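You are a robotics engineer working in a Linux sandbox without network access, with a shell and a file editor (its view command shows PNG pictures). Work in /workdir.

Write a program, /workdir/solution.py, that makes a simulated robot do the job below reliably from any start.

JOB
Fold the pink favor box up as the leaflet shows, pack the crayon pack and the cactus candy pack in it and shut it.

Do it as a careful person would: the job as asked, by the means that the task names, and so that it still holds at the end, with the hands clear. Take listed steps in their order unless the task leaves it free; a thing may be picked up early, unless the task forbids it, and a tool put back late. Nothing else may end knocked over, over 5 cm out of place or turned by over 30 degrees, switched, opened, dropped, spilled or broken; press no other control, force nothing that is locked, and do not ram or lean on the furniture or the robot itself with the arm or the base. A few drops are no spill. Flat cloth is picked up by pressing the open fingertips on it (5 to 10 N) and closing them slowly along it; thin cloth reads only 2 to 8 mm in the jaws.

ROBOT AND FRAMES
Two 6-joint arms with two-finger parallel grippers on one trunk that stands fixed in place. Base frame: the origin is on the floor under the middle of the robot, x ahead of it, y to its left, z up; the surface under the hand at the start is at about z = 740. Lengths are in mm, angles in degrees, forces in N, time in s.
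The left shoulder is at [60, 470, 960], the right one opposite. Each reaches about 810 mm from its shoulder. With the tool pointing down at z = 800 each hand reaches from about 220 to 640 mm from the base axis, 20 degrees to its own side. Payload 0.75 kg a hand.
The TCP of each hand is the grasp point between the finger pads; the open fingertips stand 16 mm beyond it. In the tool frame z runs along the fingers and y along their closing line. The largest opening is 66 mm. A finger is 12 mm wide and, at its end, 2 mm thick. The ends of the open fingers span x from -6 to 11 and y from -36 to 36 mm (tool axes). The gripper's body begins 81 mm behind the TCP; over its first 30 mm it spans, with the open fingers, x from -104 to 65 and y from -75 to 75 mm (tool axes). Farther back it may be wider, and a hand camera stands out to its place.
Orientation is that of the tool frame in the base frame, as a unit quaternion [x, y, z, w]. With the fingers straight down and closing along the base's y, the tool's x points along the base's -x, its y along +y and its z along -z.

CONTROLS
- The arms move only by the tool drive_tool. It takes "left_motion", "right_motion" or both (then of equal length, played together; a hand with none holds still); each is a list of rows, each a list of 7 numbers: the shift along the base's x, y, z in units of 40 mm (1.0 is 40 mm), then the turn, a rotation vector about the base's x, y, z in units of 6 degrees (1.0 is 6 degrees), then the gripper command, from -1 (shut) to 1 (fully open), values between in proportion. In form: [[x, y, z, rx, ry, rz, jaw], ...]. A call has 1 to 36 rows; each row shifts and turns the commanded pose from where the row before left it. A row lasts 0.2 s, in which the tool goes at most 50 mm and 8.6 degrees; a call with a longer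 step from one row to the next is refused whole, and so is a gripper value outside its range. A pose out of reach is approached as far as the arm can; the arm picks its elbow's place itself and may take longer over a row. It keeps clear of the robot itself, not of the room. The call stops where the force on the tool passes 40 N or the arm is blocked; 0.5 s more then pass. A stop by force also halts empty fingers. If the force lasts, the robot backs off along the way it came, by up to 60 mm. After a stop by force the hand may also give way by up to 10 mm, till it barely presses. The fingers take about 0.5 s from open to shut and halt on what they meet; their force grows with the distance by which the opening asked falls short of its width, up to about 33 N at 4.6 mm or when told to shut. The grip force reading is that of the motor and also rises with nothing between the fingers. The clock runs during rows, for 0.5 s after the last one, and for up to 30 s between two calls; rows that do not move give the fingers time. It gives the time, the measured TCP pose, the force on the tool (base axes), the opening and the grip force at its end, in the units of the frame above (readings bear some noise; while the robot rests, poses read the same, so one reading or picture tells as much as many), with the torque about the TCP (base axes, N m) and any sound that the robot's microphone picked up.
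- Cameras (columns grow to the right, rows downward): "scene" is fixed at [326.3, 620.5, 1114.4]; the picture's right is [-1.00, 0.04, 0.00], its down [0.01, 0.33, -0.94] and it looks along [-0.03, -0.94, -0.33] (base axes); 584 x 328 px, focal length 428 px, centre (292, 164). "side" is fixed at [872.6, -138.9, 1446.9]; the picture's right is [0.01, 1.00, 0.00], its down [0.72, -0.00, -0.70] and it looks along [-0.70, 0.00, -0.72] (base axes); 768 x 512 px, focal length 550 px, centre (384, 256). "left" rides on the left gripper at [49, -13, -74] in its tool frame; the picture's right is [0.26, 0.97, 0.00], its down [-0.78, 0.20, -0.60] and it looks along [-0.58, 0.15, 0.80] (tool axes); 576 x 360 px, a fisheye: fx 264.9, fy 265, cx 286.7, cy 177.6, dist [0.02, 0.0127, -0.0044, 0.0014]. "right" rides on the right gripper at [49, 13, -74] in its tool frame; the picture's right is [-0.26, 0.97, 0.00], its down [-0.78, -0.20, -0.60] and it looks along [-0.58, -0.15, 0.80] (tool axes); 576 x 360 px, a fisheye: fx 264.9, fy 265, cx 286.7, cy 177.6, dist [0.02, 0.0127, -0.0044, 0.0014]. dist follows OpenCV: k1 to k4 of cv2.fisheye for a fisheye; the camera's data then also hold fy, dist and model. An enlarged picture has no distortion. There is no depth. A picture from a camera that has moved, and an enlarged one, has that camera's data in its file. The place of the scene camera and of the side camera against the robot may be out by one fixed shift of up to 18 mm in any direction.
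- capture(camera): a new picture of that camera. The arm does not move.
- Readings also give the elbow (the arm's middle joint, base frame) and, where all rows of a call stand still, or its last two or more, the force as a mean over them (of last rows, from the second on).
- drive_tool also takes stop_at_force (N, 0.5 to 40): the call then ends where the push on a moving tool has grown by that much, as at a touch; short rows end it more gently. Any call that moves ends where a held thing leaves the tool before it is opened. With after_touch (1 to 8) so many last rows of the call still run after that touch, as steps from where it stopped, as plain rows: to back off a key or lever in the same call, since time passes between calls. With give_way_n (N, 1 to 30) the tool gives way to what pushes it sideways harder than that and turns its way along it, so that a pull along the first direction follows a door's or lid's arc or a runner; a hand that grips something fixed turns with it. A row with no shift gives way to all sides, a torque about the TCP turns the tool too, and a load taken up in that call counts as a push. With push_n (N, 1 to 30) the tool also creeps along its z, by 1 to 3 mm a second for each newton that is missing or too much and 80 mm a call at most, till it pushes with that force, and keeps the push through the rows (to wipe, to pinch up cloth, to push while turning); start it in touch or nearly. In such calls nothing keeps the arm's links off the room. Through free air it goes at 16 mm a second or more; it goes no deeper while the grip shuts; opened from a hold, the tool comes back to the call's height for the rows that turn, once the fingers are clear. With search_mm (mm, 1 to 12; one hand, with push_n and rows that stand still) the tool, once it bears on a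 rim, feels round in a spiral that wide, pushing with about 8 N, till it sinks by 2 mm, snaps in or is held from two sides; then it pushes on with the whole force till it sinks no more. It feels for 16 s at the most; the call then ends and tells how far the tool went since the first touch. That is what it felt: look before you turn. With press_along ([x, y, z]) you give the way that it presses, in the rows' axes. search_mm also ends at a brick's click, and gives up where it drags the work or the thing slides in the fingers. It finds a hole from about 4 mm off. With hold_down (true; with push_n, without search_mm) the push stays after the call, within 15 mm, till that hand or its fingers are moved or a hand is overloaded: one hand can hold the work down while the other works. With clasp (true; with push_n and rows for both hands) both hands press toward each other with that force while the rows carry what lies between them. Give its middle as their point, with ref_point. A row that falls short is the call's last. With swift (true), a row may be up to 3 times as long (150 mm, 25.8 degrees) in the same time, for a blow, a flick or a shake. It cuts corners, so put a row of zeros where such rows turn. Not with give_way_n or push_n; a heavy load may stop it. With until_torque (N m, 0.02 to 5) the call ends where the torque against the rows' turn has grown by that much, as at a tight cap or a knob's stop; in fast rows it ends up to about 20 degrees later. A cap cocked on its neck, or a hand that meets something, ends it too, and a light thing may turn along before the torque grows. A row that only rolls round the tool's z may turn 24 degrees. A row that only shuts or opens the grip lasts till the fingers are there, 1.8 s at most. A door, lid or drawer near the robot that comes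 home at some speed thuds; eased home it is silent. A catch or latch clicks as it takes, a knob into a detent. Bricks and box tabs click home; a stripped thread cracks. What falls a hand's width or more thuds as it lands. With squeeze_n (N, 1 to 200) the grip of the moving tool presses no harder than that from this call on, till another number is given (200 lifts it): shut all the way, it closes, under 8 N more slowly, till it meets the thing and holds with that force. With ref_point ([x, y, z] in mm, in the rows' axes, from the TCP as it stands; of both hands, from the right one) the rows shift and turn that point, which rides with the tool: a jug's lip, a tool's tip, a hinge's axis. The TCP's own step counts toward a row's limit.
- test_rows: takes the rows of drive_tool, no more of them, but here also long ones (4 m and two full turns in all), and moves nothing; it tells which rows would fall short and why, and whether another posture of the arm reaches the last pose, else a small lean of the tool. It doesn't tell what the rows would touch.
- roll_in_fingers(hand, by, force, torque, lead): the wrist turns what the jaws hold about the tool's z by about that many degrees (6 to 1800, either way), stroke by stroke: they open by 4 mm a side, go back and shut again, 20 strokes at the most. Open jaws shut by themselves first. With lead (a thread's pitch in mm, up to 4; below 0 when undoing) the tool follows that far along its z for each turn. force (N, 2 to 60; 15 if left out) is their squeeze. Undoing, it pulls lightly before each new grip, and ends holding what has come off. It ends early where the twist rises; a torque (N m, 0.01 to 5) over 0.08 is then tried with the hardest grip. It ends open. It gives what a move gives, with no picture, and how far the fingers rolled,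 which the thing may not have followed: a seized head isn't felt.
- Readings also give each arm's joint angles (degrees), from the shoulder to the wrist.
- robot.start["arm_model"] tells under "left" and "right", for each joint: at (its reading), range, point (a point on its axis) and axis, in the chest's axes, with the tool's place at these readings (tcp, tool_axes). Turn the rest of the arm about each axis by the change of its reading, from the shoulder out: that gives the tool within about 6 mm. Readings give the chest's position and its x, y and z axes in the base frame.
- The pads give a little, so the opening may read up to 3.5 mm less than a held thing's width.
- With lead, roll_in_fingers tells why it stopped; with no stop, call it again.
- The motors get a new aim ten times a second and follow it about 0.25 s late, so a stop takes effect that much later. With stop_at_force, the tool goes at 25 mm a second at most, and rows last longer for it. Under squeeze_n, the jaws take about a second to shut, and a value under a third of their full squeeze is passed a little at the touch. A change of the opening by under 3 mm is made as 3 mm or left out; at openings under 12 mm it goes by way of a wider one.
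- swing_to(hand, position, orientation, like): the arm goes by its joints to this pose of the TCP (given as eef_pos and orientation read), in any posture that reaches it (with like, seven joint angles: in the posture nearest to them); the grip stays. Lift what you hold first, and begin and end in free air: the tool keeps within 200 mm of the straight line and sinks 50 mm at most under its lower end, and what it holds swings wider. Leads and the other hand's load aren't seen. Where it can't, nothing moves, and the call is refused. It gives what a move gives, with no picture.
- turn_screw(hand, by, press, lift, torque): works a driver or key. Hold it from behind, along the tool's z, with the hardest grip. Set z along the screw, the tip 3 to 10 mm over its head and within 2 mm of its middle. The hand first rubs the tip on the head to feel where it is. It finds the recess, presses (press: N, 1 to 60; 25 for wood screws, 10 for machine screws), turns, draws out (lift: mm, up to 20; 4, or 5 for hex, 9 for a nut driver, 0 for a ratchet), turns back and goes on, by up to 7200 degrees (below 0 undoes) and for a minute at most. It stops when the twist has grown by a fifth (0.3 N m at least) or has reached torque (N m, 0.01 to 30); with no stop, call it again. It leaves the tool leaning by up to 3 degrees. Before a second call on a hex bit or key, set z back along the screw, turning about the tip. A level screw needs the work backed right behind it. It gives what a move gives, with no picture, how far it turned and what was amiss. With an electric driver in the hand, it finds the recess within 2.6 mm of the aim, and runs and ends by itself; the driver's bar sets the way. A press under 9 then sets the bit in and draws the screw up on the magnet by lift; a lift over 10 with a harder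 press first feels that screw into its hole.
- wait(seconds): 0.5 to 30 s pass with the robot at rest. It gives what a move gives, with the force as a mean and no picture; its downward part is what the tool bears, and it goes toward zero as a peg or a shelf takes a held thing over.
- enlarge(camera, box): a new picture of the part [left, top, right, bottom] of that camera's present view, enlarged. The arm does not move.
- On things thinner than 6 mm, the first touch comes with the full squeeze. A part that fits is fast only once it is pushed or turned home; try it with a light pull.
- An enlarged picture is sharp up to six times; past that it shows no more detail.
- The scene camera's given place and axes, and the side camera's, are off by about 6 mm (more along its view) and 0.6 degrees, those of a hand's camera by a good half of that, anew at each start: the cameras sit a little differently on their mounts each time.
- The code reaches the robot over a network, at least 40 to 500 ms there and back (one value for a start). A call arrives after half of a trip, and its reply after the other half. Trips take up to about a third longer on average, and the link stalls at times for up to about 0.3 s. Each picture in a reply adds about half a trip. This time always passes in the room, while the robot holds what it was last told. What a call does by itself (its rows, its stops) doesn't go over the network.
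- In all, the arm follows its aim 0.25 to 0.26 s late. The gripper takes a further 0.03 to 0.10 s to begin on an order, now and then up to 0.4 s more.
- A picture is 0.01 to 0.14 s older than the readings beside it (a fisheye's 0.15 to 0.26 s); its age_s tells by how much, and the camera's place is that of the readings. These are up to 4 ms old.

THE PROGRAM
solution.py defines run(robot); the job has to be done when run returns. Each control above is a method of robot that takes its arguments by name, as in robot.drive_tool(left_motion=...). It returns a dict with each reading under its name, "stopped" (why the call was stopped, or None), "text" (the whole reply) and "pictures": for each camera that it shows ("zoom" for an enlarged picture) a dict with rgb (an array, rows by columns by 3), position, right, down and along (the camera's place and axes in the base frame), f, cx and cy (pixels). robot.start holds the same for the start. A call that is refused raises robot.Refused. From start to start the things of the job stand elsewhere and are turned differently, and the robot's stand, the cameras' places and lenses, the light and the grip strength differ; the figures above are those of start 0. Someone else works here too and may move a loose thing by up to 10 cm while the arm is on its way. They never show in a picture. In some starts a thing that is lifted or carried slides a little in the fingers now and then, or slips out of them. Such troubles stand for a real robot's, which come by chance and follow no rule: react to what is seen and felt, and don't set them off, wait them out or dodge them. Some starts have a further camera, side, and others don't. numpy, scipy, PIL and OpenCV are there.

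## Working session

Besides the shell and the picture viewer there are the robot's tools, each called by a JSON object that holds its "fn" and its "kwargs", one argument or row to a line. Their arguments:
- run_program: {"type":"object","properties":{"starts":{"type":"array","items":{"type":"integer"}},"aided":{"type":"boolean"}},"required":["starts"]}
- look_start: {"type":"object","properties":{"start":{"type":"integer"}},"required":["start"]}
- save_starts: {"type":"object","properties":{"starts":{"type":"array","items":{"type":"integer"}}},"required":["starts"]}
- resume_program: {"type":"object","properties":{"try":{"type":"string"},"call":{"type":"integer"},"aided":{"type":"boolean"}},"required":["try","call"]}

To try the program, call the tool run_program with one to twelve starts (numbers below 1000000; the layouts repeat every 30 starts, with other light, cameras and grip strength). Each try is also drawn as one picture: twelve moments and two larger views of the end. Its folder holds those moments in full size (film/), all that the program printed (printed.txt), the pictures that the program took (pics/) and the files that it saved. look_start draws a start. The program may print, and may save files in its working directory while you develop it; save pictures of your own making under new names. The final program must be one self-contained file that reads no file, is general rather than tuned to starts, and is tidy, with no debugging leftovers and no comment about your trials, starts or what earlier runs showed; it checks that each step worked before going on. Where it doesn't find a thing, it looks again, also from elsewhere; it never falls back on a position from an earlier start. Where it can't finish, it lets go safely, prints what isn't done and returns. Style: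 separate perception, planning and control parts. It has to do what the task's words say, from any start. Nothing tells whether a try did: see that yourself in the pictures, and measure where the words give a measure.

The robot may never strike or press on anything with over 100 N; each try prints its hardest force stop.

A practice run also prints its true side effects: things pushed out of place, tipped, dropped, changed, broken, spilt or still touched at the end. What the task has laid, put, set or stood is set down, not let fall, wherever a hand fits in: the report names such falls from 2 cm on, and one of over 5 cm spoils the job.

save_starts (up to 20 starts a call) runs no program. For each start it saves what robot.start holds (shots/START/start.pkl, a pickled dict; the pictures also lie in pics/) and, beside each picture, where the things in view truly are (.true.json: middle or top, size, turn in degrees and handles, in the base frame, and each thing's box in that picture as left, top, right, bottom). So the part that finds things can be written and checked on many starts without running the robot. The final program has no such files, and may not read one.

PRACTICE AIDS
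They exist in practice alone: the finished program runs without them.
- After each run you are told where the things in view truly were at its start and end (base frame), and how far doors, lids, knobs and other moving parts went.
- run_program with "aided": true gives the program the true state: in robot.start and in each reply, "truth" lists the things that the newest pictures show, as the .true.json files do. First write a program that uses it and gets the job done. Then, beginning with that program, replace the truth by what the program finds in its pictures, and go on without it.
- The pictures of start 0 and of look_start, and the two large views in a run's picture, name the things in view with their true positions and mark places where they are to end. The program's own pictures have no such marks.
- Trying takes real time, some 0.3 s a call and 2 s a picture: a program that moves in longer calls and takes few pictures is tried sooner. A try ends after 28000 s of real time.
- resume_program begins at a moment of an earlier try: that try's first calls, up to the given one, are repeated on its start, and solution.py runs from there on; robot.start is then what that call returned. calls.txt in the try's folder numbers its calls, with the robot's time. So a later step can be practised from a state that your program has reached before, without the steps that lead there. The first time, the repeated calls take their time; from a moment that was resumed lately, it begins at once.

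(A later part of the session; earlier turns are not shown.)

View /workdir/tmp/m.png

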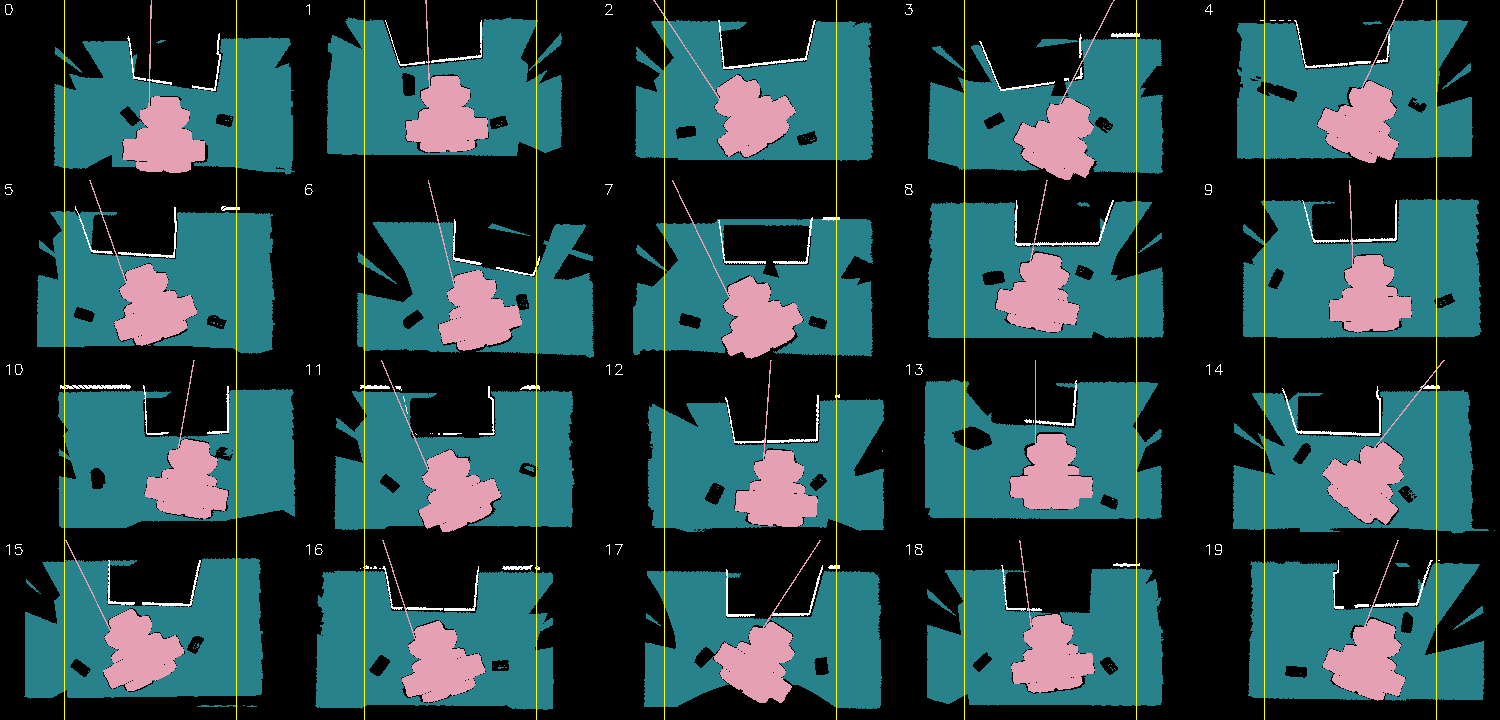

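```bash
cd /workdir; ls; ls src exp tools; cat src/a_geometry.py
```

```text
exp
pics
runs
shots
solution.py
src
start0
tmp
tools
exp:
box.py
com.py
ctl.py
e1.py
e10.py
e11.py
e12.py
e13.py
e14.py
e15.py
e16.py
e17.py
e18.py
e19.py
e2.py
e20.py
e21.py
e22.py
e23.py
e24.py
e25.py
e26.py
e27.py
e28.py
e29.py
e3.py
e30.py
e31.py
e32.py
e33.py
e34.py
e35.py
e36.py
e37.py
e38.py
e39.py
e4.py
e5.py
e6.py
e7.py
e8.py
e9.py
kin.py
lib0.py
vis.py

src:
a_geometry.py
b_perception.py
c_control.py

tools:
dry.py
geo.py
last.sh
mk.py
mont.py
opt.py
show.py
tr.py
"""Fold the pink favor box, pack the crayons and the candy in it and shut it.

Parts: geometry (arms and box), perception (pictures to poses), control (poses to
rows) and planning (the steps of the job). Units: mm, degrees, N, s.
"""
import cv2
import numpy as np
from scipy.ndimage import map_coordinates
from scipy.spatial import cKDTree
from scipy.spatial.transform import Rotation

# =============================================================================
# Geometry
# =============================================================================

SIDE = {"left": 1, "right": -1}
OTHER = {"left": "right", "right": "left"}
TABLE = 740.0
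UP = np.array([0.0, 0.0, 1.0])

UPPER_ARM = np.array([60.0, 0.0, 300.0])
FOREARM = 300.0
TIP = 16.0  # from the TCP to the fingertips
HAND = 199.7 + TIP  # from the wrist to the fingertips
JOINT_LOW = np.array([-175, -104, 2, -175, -105, -175])
JOINT_HIGH = np.array([175, 70, 178, 175, 126, 175])
OPEN = 66.0


def cos(angle):
    return np.cos(np.radians(angle))


def sin(angle):
    return np.sin(np.radians(angle))


def unit(vectors):
    return vectors / (np.linalg.norm(vectors, axis=-1, keepdims=True) + 1e-12)


def rot_y(angle):
    c, s = cos(angle), sin(angle)
    return np.array([[c, 0, s], [0, 1, 0], [-s, 0, c]])


def rot_z(angle):
    c, s = cos(angle), sin(angle)
    return np.array([[c, -s, 0], [s, c, 0], [0, 0, 1]])


def rotation(vector):
    return Rotation.from_rotvec(vector, degrees=True).as_matrix()


def rotation_vector(matrix):
    return Rotation.from_matrix(matrix).as_rotvec(degrees=True)


def shoulder(hand):
    return np.array([60.0, 470.0 * SIDE[hand], 960.0])


def arm_chain(hand, joints):
    """Fingertip position, tool axes, joint axes and joint places at these joint angles."""
    s = -SIDE[hand]
    base = rot_z(s * joints[0])
    upper = base @ rot_y(joints[1])
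    fore = upper @ rot_y(joints[2])
    roll = fore @ rot_z(s * joints[3])
    pitch = roll @ rot_y(joints[4])
    tool = pitch @ rot_z(s * joints[5])
    root = shoulder(hand)
    elbow = root + upper @ UPPER_ARM
    wrist = elbow + fore[:, 2] * FOREARM
    axes = np.array([s * UP, base[:, 1], base[:, 1], s * fore[:, 2], roll[:, 1], s * tool[:, 2]])
    return wrist + tool[:, 2] * HAND, tool, axes, np.array([root, root, elbow, wrist, wrist, wrist])


def arm_joints(hand, tip, tool, like=None):
    """Joint angles for a fingertip pose: nearest to `like`, or else with the wrist bent down."""
    s = -SIDE[hand]
    wrist = tip - tool[:, 2] * HAND - shoulder(hand)
    reach, upper = np.linalg.norm(wrist), np.linalg.norm(UPPER_ARM)
    kink = np.degrees(np.arctan2(UPPER_ARM[0], UPPER_ARM[2]))
    at_shoulder, at_elbow = np.degrees(np.arccos(np.clip([
        (upper ** 2 + reach ** 2 - FOREARM ** 2) / (2 * upper * reach),
        (reach ** 2 - upper ** 2 - FOREARM ** 2) / (2 * upper * FOREARM)], -1, 1)))
    heading = np.degrees(np.arctan2(wrist[1], wrist[0]))
    lift = np.degrees(np.arctan2(np.hypot(*wrist[:2]), wrist[2])) - at_shoulder - kink
    bend = at_elbow + kink
    m = (rot_z(heading) @ rot_y(lift + bend)).T @ tool
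    options = [np.r_[s * heading, lift, bend, np.degrees([
        s * np.arctan2(f * m[1, 2], f * m[0, 2]),
        f * np.arccos(np.clip(m[2, 2], -1, 1)),
        s * np.arctan2(f * m[2, 1], -f * m[2, 0])])] for f in (1, -1)]
    return options[0] if like is None else min(options, key=lambda q: np.abs(q - like).sum())


def gravity_torque(hand, joints):
    """Rough torque (N m) that the arm's weight puts on each joint."""
    _, tool, axes, places = arm_chain(hand, joints)
    torque = np.zeros(6)
    for mass, centre, n in ((0.8, (places[1] + 2 * places[2]) / 3, 2),
                            (0.7, (places[2] + places[3]) / 2, 3),
                            (0.8, places[3] + 85 * tool[:, 2], 5)):
        lever = (centre - places[:n]) / 1000
        torque[:n] += 9.81 * mass * (axes[:n, 1] * lever[:, 0] - axes[:n, 0] * lever[:, 1])
    return torque


# The box frame has its origin under the floor's middle, u toward the lid and v to the left.
HALF_CARD = 1.4
FLOOR_U, FLOOR_V, WALL = 56.5, 88.3, 55.0


def cut_blank():
    """Panel name -> parent, hinge place and heading in the parent, outline (along, across)."""
    def mirrored(half):
        return half + [(a, -b) for a, b in half[::-1]]

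    ear = [(0, 2.5), (48.2, 2.5), (52, 6.5), (52, 36.1), (27, 50.3), (0, 51.9)]
    wing = [(0, 1.4), (8.1, 3), (15.2, 6.6), (23.6, 13.7), (30.8, 21.9), (38.2, 33.2),
            (46, 46.7), (46, 85.1), (0, 102)]
    inner = [(0, 53.3), (52.4, 50.7), (52.4, 41), (55.4, 38.5), (55.4, 20.8), (52.4, 17.8)]
    front = [(0, 85), (54.2, 85), (54.2, 10.5), (49, 9.1), (45.2, 5.3), (43.8, 0.1)]
    tuck = [(0, 72.2), (26, 72.2), (33.2, 71), (40.8, 65.8), (45.4, 58.7), (46.9, 51)]
    panels = {
        "floor": (None, (0, 0), 0, mirrored([(-FLOOR_U, FLOOR_V), (FLOOR_U, FLOOR_V)])),
        "front": ("floor", (-FLOOR_U, 0), 180, mirrored(front)),
        "back": ("floor", (FLOOR_U, 0), 0, mirrored([(0, 85), (55.1, 85)])),
        "lid": ("back", (55.1, 0), 0, mirrored([(0, 77.3), (109.4, 77.3)])),
        "tuck": ("lid", (109.4, 0), 0, mirrored(tuck))}
    for side, s in SIDE.items():
        panels.update({
            f"{side} front ear": ("front", (0, -85 * s), -90 * s, [(a, s * b) for a, b in ear]),
            f"{side} back ear": ("back", (0, 85 * s), 90 * s, [(a, -s * b) for a, b in ear]),
            f"{side} outer": ("floor", (0, FLOOR_V * s), 90 * s, mirrored([(0, 57.6), (WALL, 57.6)])),
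            f"{side} top": (f"{side} outer", (WALL, 0), 0, mirrored([(0, 53.6), (6.8, 53.3)])),
            f"{side} inner": (f"{side} top", (6.8, 0), 0, mirrored(inner)),
            f"{side} wing": ("lid", (0, 76.6 * s), 90 * s, [(a, -s * b) for a, b in wing])})
    return panels


PANELS = cut_blank()
HINGES = list(PANELS)[1:]


def panel_frames(angles, origin=np.zeros(3), axes=np.eye(3)):
    """Origin and axes (along, across, inward normal) of each panel at these fold angles."""
    frames = {"floor": (origin + HALF_CARD * axes[:, 2], axes)}
    for name in HINGES:
        parent, place, heading, _ = PANELS[name]
        point, turn = frames[parent]
        frames[name] = (point + turn[:, :2] @ place, turn @ rot_z(heading) @ rot_y(-angles.get(name, 0)))
    return frames


def outer_face(name, along, across, angles, gap=0.0):
    """Point (box frame) that lies `gap` off the outer face of a panel."""
    point, axes = panel_frames(angles)[name]
    return point + axes @ [along, across, -HALF_CARD - gap]


# Pack name -> the hand on its side, length, width, height.
PACKS = {"crayon pack": ("left", 92.0, 46.0, 18.0), "candy pack": ("right", 80.0, 50.0, 20.0)}
```

```bash
cd /workdir; cat src/b_perception.py
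```

```text
# =============================================================================
# Perception
# =============================================================================

def grow(mask, size):
    return cv2.dilate(mask.astype(np.uint8), np.ones((size, size), np.uint8)) > 0


def shrink(mask, size):
    return cv2.erode(mask.astype(np.uint8), np.ones((size, size), np.uint8)) > 0


class Picture:
    """One picture, its colour classes and the box's outline against the table."""

    def __init__(self, camera, data, posture=None):
        self.camera, self.data, self.posture = camera, data, posture
        self.position = np.array(data["position"], float)
        u, _, v = np.linalg.svd(np.array([data["right"], data["down"], data["along"]]).T)
        self.axes = u @ v
        self.focal = np.array([data["f"], data.get("fy", data["f"])], float)
        self.centre = np.array([data["cx"], data["cy"]]) - 0.5
        self.rgb = cv2.GaussianBlur(np.asarray(data["rgb"], np.float32), (0, 0), 0.8) + 4
        red, green, blue = self.rgb.transpose(2, 0, 1)
        warm, cool = np.log(red / green), np.log(blue / green)
        self.table = shrink((warm < -0.22) & (cool > -0.2) & (green - red > 16), 2)
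        self.card = shrink(((warm > 0.1) & (cool > -0.08) & (red - green > 18) & (red > 75))
                           | ((red > 250) & (warm > 0.04) & (cool > 0)), 2)
        self.paper = shrink((np.abs(warm) < 0.1) & (np.abs(cool) < 0.15) & (green > 110), 3)
        self.packs = {"crayon pack": (warm > -0.05) & (warm < 0.4) & (cool < -0.4) & (green - blue > 45),
                      "candy pack": (warm < -0.3) & (cool < -0.22) & (green - blue > 16)}
        self.edge_rays, self.edge_normals = self._outline(red - green)
        self.spacing = max(red.shape) // 70
        grid = np.zeros(red.shape, bool)
        grid[::self.spacing, ::self.spacing] = True
        rows, columns = np.nonzero(grid & (self.table | self.card))
        self.grid_rays, self.grid_card = self.rays(np.c_[columns, rows]), self.card[rows, columns]

    def _lens(self, angle):
        return 1 + sum(k * angle ** (2 * i + 2) for i, k in enumerate(self.data["dist"]))

    def rays(self, pixels):
        """Unit rays in the camera's axes."""
        plane = (pixels - self.centre) / self.focal
        if self.data.get("model") != "fisheye":
            return unit(np.c_[plane, np.ones(len(plane))])
        angle = radius = np.linalg.norm(plane, axis=1)
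        for _ in range(5):
            angle = radius / self._lens(angle)
        return np.c_[unit(plane) * np.sin(angle)[:, None], np.cos(angle)]

    def pixels(self, rays):
        if self.data.get("model") != "fisheye":
            return self.centre + self.focal * rays[:, :2] / rays[:, 2:]
        angle = np.arccos(unit(rays)[:, 2:])
        return self.centre + self.focal * unit(rays[:, :2]) * angle * self._lens(angle)

    def _outline(self, redness):
        """Rays of the border between card and table, with normals that point to the table."""
        slope = np.dstack([cv2.Sobel(redness, -1, 1, 0), cv2.Sobel(redness, -1, 0, 1)]) / 8
        steep = np.linalg.norm(slope, axis=2)
        rows, columns = np.nonzero(grow(self.card, 9) & grow(self.table, 9) & (steep > 4))
        points, out = np.c_[columns, rows], -unit(slope[rows, columns])

        def beside(image, step):
            return map_coordinates(image.astype(np.float32), (points + step * out).T[::-1], order=1)

        before, here, after = beside(steep, -1), steep[rows, columns], beside(steep, 1)
        keep = (here >= before) & (here > after) & (beside(self.table, 3.5) > 0.5) & (beside(self.card, -4) > 0.5)
        points = (points + out * ((before - after) / (2 * (before + after - 2 * here) - 1e-9))[:, None])[keep]
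        rays = self.rays(points)
        return rays, unit(self.rays(points + out[keep]) - rays)

    def fingertip_shift(self, corners):
        """Pixels by which a dark fingertip lies off its expected corners (four at the tip, four behind)."""
        pixels = self.pixels(corners)
        hull = cv2.convexHull(pixels.astype(np.float32), returnPoints=False)[:, 0]
        shifts = np.mgrid[-28:28.1:0.5, -28:28.1:0.5].reshape(2, -1).T
        bright, score = self.rgb.max(axis=2), []
        for i, j in zip(hull, np.roll(hull, -1)):
            if min(i, j) < 4:
                edge = pixels[j] - pixels[i]
                out = unit(np.array([edge[1], -edge[0]]))
                out *= np.sign(out @ (pixels[i] - pixels.mean(axis=0)))
                for point in np.linspace(pixels[i], pixels[j], int(np.linalg.norm(edge) / 4) + 2)[1:-1]:
                    inside, outside = (map_coordinates(bright, (point + shifts + step * out).T[::-1], order=1)
                                       for step in (-1.5, 1.5))
                    score.append(np.sqrt(np.maximum(outside - inside, 0)))
        score = np.mean(score, axis=0)
        return shifts[score.argmax()] if score.max() > 5 else None


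class Blank:
    """The panels as stencils for ray tests and as points along their edges."""

    MARGIN = 100

    def __init__(self):
        self.stencils, self.points, self.outward, self.hinges = {}, {}, {}, {}
        for name, (parent, _, _, outline) in PANELS.items():
            corners = np.array(outline, float)
            self.stencils[name] = cv2.fillPoly(np.zeros((440, 440), np.uint8),
                                               [np.int32((corners + self.MARGIN) * 2)], 1) > 0
            winding = np.sign(cv2.contourArea(corners.astype(np.float32), True))
            points, outward = [], []
            for a, b in zip(corners, np.roll(corners, -1, axis=0)):
                n = int(np.linalg.norm(b - a) / 3) + 1
                points += [a + (b - a) * (i + 0.5) / n for i in range(n)]
                outward += [winding * unit(np.array([b[1] - a[1], a[0] - b[0]]))] * n
            self.points[name], self.outward[name] = np.array(points), np.array(outward)
            self.hinges[name] = self.hinges.get(parent, False) | (np.array(HINGES) == name)

    def hits(self, frames, eye, rays):
        """Which rays meet a panel."""
        hit = np.zeros(len(rays), bool)
        for name, (origin, axes) in frames.items():
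            start, along = (eye - origin) @ axes, rays @ axes
            depth = -start[2] / (along[:, 2] + 1e-9)
            cell = np.clip((start[:2] + along[:, :2] * depth[:, None] + self.MARGIN) * 2, 0, 439).astype(int)
            hit |= (depth > 0) & self.stencils[name][cell[:, 1], cell[:, 0]]
        return hit

    def silhouette(self, frames, eye):
        """Points of the outline as seen from `eye`, their outward normals and the hinges that move them."""
        points, normals, hinges = [], [], []
        for name, (origin, axes) in frames.items():
            point, out = origin + self.points[name] @ axes[:, :2].T, self.outward[name] @ axes[:, :2].T
            normal = unit(np.cross(point - eye, np.cross(axes[:, 2], out)))
            for way in (normal, -normal):
                keep = (way * out).sum(axis=1) > -0.05
                points.append((point + HALF_CARD * np.sign(way @ axes[:, 2:]) * axes[:, 2])[keep])
                normals.append(way[keep])
                hinges.append(np.tile(self.hinges[name], (keep.sum(), 1)))
        points, normals, hinges = map(np.concatenate, (points, normals, hinges))
        free = ~(self.hits(frames, eye, points + normals - eye) | self.hits(frames, eye, points + 4 * normals - eye))
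        return points[free], normals[free], hinges[free]


class Tracker:
    """A Kalman filter over the box's pose and folds and the errors of the arms and cameras."""

    POSE, FOLDS, SCENE = slice(0, 6), slice(6, 22), slice(82, 88)
    JOINTS = {"left": slice(22, 46), "right": slice(52, 76)}  # offset, sag, slack and drift of each joint
    MOUNT = {"left": slice(46, 52), "right": slice(76, 82)}
    DRIFT = np.array([0.1, 0.1, 0.1, 0.2, 0.2, 0.2])
    RESTING = np.array([0.3, 0.15, 0.15])  # spread of the floor's height and tilts on the table

    def __init__(self):
        self.blank = Blank()
        arm = [1, 1.5, 2, 3, 3, 3] + [0, 0.15, 0.4, 1, 1, 0] + [0.25] * 6 + [*self.DRIFT] + [3] * 3 + [0.4] * 3
        self.state = np.zeros(88)
        self.covariance = np.diag(np.r_[20, 20, self.RESTING, 5, [0.1] * 16, arm, arm, [7] * 3, [0.6] * 3] ** 2)
        self.seen_at = {}

    # ---- what is known

    def box(self, state=None):
        """Origin and axes of the box, with its small height and tilt."""
        x, y, z, roll, pitch, yaw = (self.state if state is None else state)[self.POSE]
        return np.array([x, y, TABLE + z]), rotation([roll, pitch, 0]) @ rot_z(yaw)

    def frames(self, state):
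        return panel_frames(dict(zip(HINGES, state[self.FOLDS])), *self.box(state))

    def fold(self, name):
        return self.state[self.FOLDS][HINGES.index(name)]

    def folds(self):
        return dict(zip(HINGES, self.state[self.FOLDS]))

    def spread(self, name):
        return np.sqrt(np.diag(self.covariance)[self.FOLDS][HINGES.index(name)])

    @staticmethod
    def _joint_terms(hand, joints, heading):
        return np.hstack([np.eye(6), np.diag(gravity_torque(hand, joints)), np.diag(heading), np.eye(6)])

    def joint_error(self, hand, joints, heading):
        """True minus read joint angles; `heading` is the way each joint last moved."""
        return self._joint_terms(hand, joints, heading) @ self.state[self.JOINTS[hand]]

    def camera(self, picture, state=None):
        """True place and axes of a picture's camera, and its twist per unit of each state."""
        state = self.state if state is None else state
        twists, degree = np.zeros((len(state), 6)), np.radians(1)
        if picture.posture is None:
            error = state[self.SCENE]
            eye, axes = picture.position + error[:3], rotation(error[3:]) @ picture.axes
            own, frame = self.SCENE, np.eye(3)
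        else:
            hand, (joints, heading) = picture.camera, picture.posture
            terms, own = self._joint_terms(hand, joints, heading), self.MOUNT[hand]
            read_tip, read_tool = arm_chain(hand, joints)[:2]
            tip, frame, joint_axes, places = arm_chain(hand, joints + terms @ state[self.JOINTS[hand]])
            eye = tip + frame @ ((picture.position - read_tip) @ read_tool + state[own][:3])
            axes = frame @ rotation(state[own][3:]) @ read_tool.T @ picture.axes
            twists[self.JOINTS[hand]] = degree * terms.T @ np.c_[joint_axes, np.cross(places, joint_axes)]
        twists[own] = np.block([[np.zeros((3, 3)), frame.T], [degree * frame.T, degree * np.cross(eye, frame.T)]])
        return eye, axes, twists

    def on_plane(self, picture, pixels, height):
        """Where the rays of these pixels meet the level `height` above the table."""
        eye, axes, _ = self.camera(picture)
        rays = picture.rays(pixels) @ axes.T
        return (eye + rays * ((TABLE + height - eye[2]) / np.minimum(rays[:, 2:], -0.02)))[:, :2]

    # ---- what is expected

    def _reset(self, index, value, spread):
        self.covariance[index], self.covariance[:, index] = 0, 0
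        self.state[index], self.covariance[index, index] = value, np.square(spread)

    def expect(self, folds, spread=12.0):
        for name, angle in folds.items():
            self._reset(self.FOLDS.start + HINGES.index(name), angle, spread)

    def expect_place(self, x, y, yaw):
        self._reset([0, 1, 5], [x, y, yaw], [12, 12, 5])

    def _age(self, pictures, slide):
        self.covariance[[0, 1, 5], [0, 1, 5]] += np.square([slide, slide, slide / 3])
        if slide:
            self._reset([2, 3, 4], 0, self.RESTING * min(slide, 4))
            self.covariance[self.FOLDS, self.FOLDS] += np.diag(np.where(self.state[self.FOLDS] > 4, 1.0, 0.01))
        for picture in pictures:
            if picture.posture is not None:
                hand, joints = picture.camera, picture.posture[0]
                kept = np.exp(-np.abs(joints - self.seen_at.get(hand, joints)).max() / 30 - 0.1)
                drift = np.arange(self.JOINTS[hand].stop - 6, self.JOINTS[hand].stop)
                self.state[drift] *= kept
                self.covariance[drift] *= kept
                self.covariance[:, drift] *= kept
                self.covariance[drift, drift] += (1 - kept ** 2) * self.DRIFT ** 2
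                self.seen_at[hand] = joints

    # ---- what is seen

    def sight_fingers(self, picture):
        """Correct a hand camera's mount by where its open fingertips appear."""
        hand = picture.camera
        tip, tool = arm_chain(hand, picture.posture[0])[:2]
        found = 0
        for s in (1, -1):
            corners = np.array([(x, s * (OPEN / 2 + y), z) for z, xs, ys in
                                ((0, (-2, 8), (0, 2)), (-16, (-8.1, 12.4), (2.2, 8.4))) for x in xs for y in ys])
            corners = (tip + corners @ tool.T - picture.position) @ picture.axes
            shift = picture.fingertip_shift(corners)
            if shift is not None:
                point, axes = corners[:4].mean(axis=0, keepdims=True), tool.T @ picture.axes
                moves = np.r_[axes, np.radians(np.cross(axes, point))]
                design = np.zeros((2, len(self.state)))
                design[:, self.MOUNT[hand]] = (picture.pixels(point - moves) - picture.pixels(point)).T
                cross = self.covariance @ design.T
                gain = cross @ np.linalg.inv(design @ cross + 0.8 ** 2 * np.eye(2))
                self.state += gain @ (shift - design @ self.state)
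                self.covariance -= gain @ cross.T
                found += 1
        return found == 2

    def find_blank(self, pictures):
        """Search the whole table for the flat blank."""
        views, best = self._views(pictures), []
        for x in range(220, 480, 60):
            for y in range(-240, 241, 60):
                for yaw in range(-60, 61, 30):
                    trial = self.state.copy()
                    trial[[0, 1, 5]] = x, y, yaw
                    best.append((self._mismatch(views, trial), x, y, yaw))
        self._reset([0, 1, 5], min(best)[1:], [40, 40, 15])

    def _views(self, pictures):
        views = []
        for picture in pictures:
            eye, axes, _ = self.camera(picture)
            distance = np.clip(np.linalg.norm(eye - self.box()[0]), 150, 900)
            views.append((eye, picture.grid_rays @ axes.T, picture.grid_card,
                          (picture.spacing * distance / picture.focal[0]) ** 2))
        return views

    def _mismatch(self, views, state):
        """Area in which card is seen where the model has none, or table where it has."""
        frames = self.frames(state)
        return sum(area * np.count_nonzero(self.blank.hits(frames, eye, rays) != card)
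                   for eye, rays, card, area in views)

    def _search(self, pictures):
        """Coarse search by area over the box's place and its uncertain folds."""
        views, spread = self._views(pictures), np.sqrt(np.diag(self.covariance))
        steps = {0: 8, 1: 8, 5: 3}
        steps.update({i: 10 for i in range(self.FOLDS.start, self.FOLDS.stop) if spread[i] > 7})

        def cost(state):
            surprise = np.log1p(((state - self.state) / (spread + 3))[:self.FOLDS.stop] ** 2).sum()
            return self._mismatch(views, state) + 150 * surprise

        state, lowest = self.state.copy(), cost(self.state)
        for _ in range(6):
            before = lowest
            for index, step in steps.items():
                start = state[index]
                folding = index >= self.FOLDS.start
                for value in np.arange(0, 171, step) if folding else start + step * np.array([-8, -4, -2, -1, 1, 2, 4, 8]):
                    trial = state.copy()
                    trial[index] = value
                    price = cost(trial)
                    if price < lowest:
                        state, lowest = trial, price
            if lowest > before - 300:
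                break
        return state

    def _match(self, picture, state):
        """Distances (mm) of the seen outline from the model's, their derivatives, and each one's length."""
        eye, axes, twists = self.camera(picture, state)
        frames = self.frames(state)
        points, normals, hinges = self.blank.silhouette(frames, eye)
        rays = picture.edge_rays @ axes.T
        ranges = np.linalg.norm(points - eye, axis=1)
        weight = 25 / np.median(ranges)
        near = cKDTree(np.c_[unit(points - eye), weight * normals]).query(
            np.c_[rays, weight * picture.edge_normals @ axes.T])[1]
        points, normals, hinges, ranges = points[near], normals[near], hinges[near], ranges[near]
        origin, degree = self.box(state)[0], np.radians(1)
        twists = -twists
        twists[:3, 3:] = np.eye(3)
        twists[3:6] = degree * np.c_[np.eye(3), np.cross(origin, np.eye(3))]
        twists[self.FOLDS] = [-degree * np.r_[frames[n][1][:, 1], np.cross(frames[n][0], frames[n][1][:, 1])]
                              for n in HINGES]
        design = np.c_[np.cross(points, normals), normals] @ twists.T
        design[:, self.FOLDS] *= hinges
        gaps = eye + rays * ranges[:, None] - points
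        errors = (gaps * normals).sum(axis=1)
        apart = np.maximum(np.abs(errors), np.linalg.norm(gaps, axis=1) - 2)
        aligned = (normals * (picture.edge_normals @ axes.T)).sum(axis=1) > 0.7
        return errors, apart, design, ranges / picture.focal[0] * aligned

    def update(self, pictures, slide=5.0):
        """Fit the model to pictures taken after the box may have slid by about `slide`.

        Returns the length of outline that fits and its share of the outline seen near the box.
        """
        pictures = [p for p in pictures if len(p.edge_rays) > 20]
        self._age(pictures, slide)
        if not pictures:
            return 0.0, 0.0
        state = self._search(pictures) if slide else self.state.copy()
        self.covariance += np.diag((state - self.state) ** 2)
        prior = np.linalg.inv(self.covariance + 1e-9 * np.eye(len(state)))
        for widest in (20, 12, 8, 5, 3, 2, 1, 0, 0):
            information, pull, fitting, seen = prior.copy(), prior @ (self.state - state), 0.0, 1e-6
            for picture in pictures:
                errors, apart, design, lengths = self._match(picture, state)
                noise = 0.5 + 0.3 * lengths
                scale = 2 * noise + np.minimum(widest, np.sqrt(((design @ self.covariance) * design).sum(axis=1)))
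                weights = lengths / 20 / noise ** 2 / (1 + (apart / scale) ** 2) ** 2 / (1 + widest)
                information += design.T @ (design * weights[:, None])
                pull += design.T @ (errors * weights)
                fitting += lengths[apart < 3 * noise].sum()
                seen += lengths[apart < 70].sum()
            state = state + np.linalg.solve(information, pull)
        self.state, self.covariance = state, np.linalg.inv(information)
        return fitting, fitting / seen


def find_pack(tracker, picture, name):
    """Middle, heading and misfit (mm) of a pack that lies on the table, or None."""
    _, length, width, height = PACKS[name]
    mask = grow(shrink(shrink(grow(picture.packs[name], 5), 5), 3), 3)
    found = []
    for contour in cv2.findContours(mask.astype(np.uint8), cv2.RETR_EXTERNAL, cv2.CHAIN_APPROX_NONE)[0]:
        foot, top = (cv2.convexHull(tracker.on_plane(picture, contour[:, 0], z).astype(np.float32))
                     for z in (0, height))
        if len(foot) < 4 or not 1000 < cv2.contourArea(foot) < 20000:
            continue
        area, common = cv2.intersectConvexConvex(foot, top)
        if area > 1000:
            middle, (a, b), angle = cv2.minAreaRect(common)
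            misfit = abs(max(a, b) - length) + abs(min(a, b) - width)
            if 150 < middle[0] < 800 and abs(middle[1]) < 650 and misfit < 45:
                found.append((np.array(middle), angle + (90 if b > a else 0), misfit))
    return min(found, key=lambda pack: pack[2], default=None)


def find_stand(tracker, picture):
    """Points on the table along the edges of the leaflet's stand."""
    count, labels, stats, _ = cv2.connectedComponentsWithStats(grow(picture.paper, 5).astype(np.uint8))
    large = np.isin(labels, [i for i in range(1, count) if stats[i, cv2.CC_STAT_AREA] > 1500])
    rows, columns = np.nonzero(large & picture.paper & grow(picture.table, 11))
    points = tracker.on_plane(picture, np.c_[columns, rows], 0)
    eye = tracker.camera(picture)[0]
    keep = (points[:, 0] > 450) & (points[:, 0] < 900) & (np.abs(points[:, 1]) < 450)
    for shift in ((0, 0), (12, 0), (-12, 0), (0, 12), (0, -12)):
        keep &= ~tracker.blank.hits(tracker.frames(tracker.state), eye,
                                    np.c_[points + shift, np.full(len(points), TABLE)] - eye)
    return points[keep]
```

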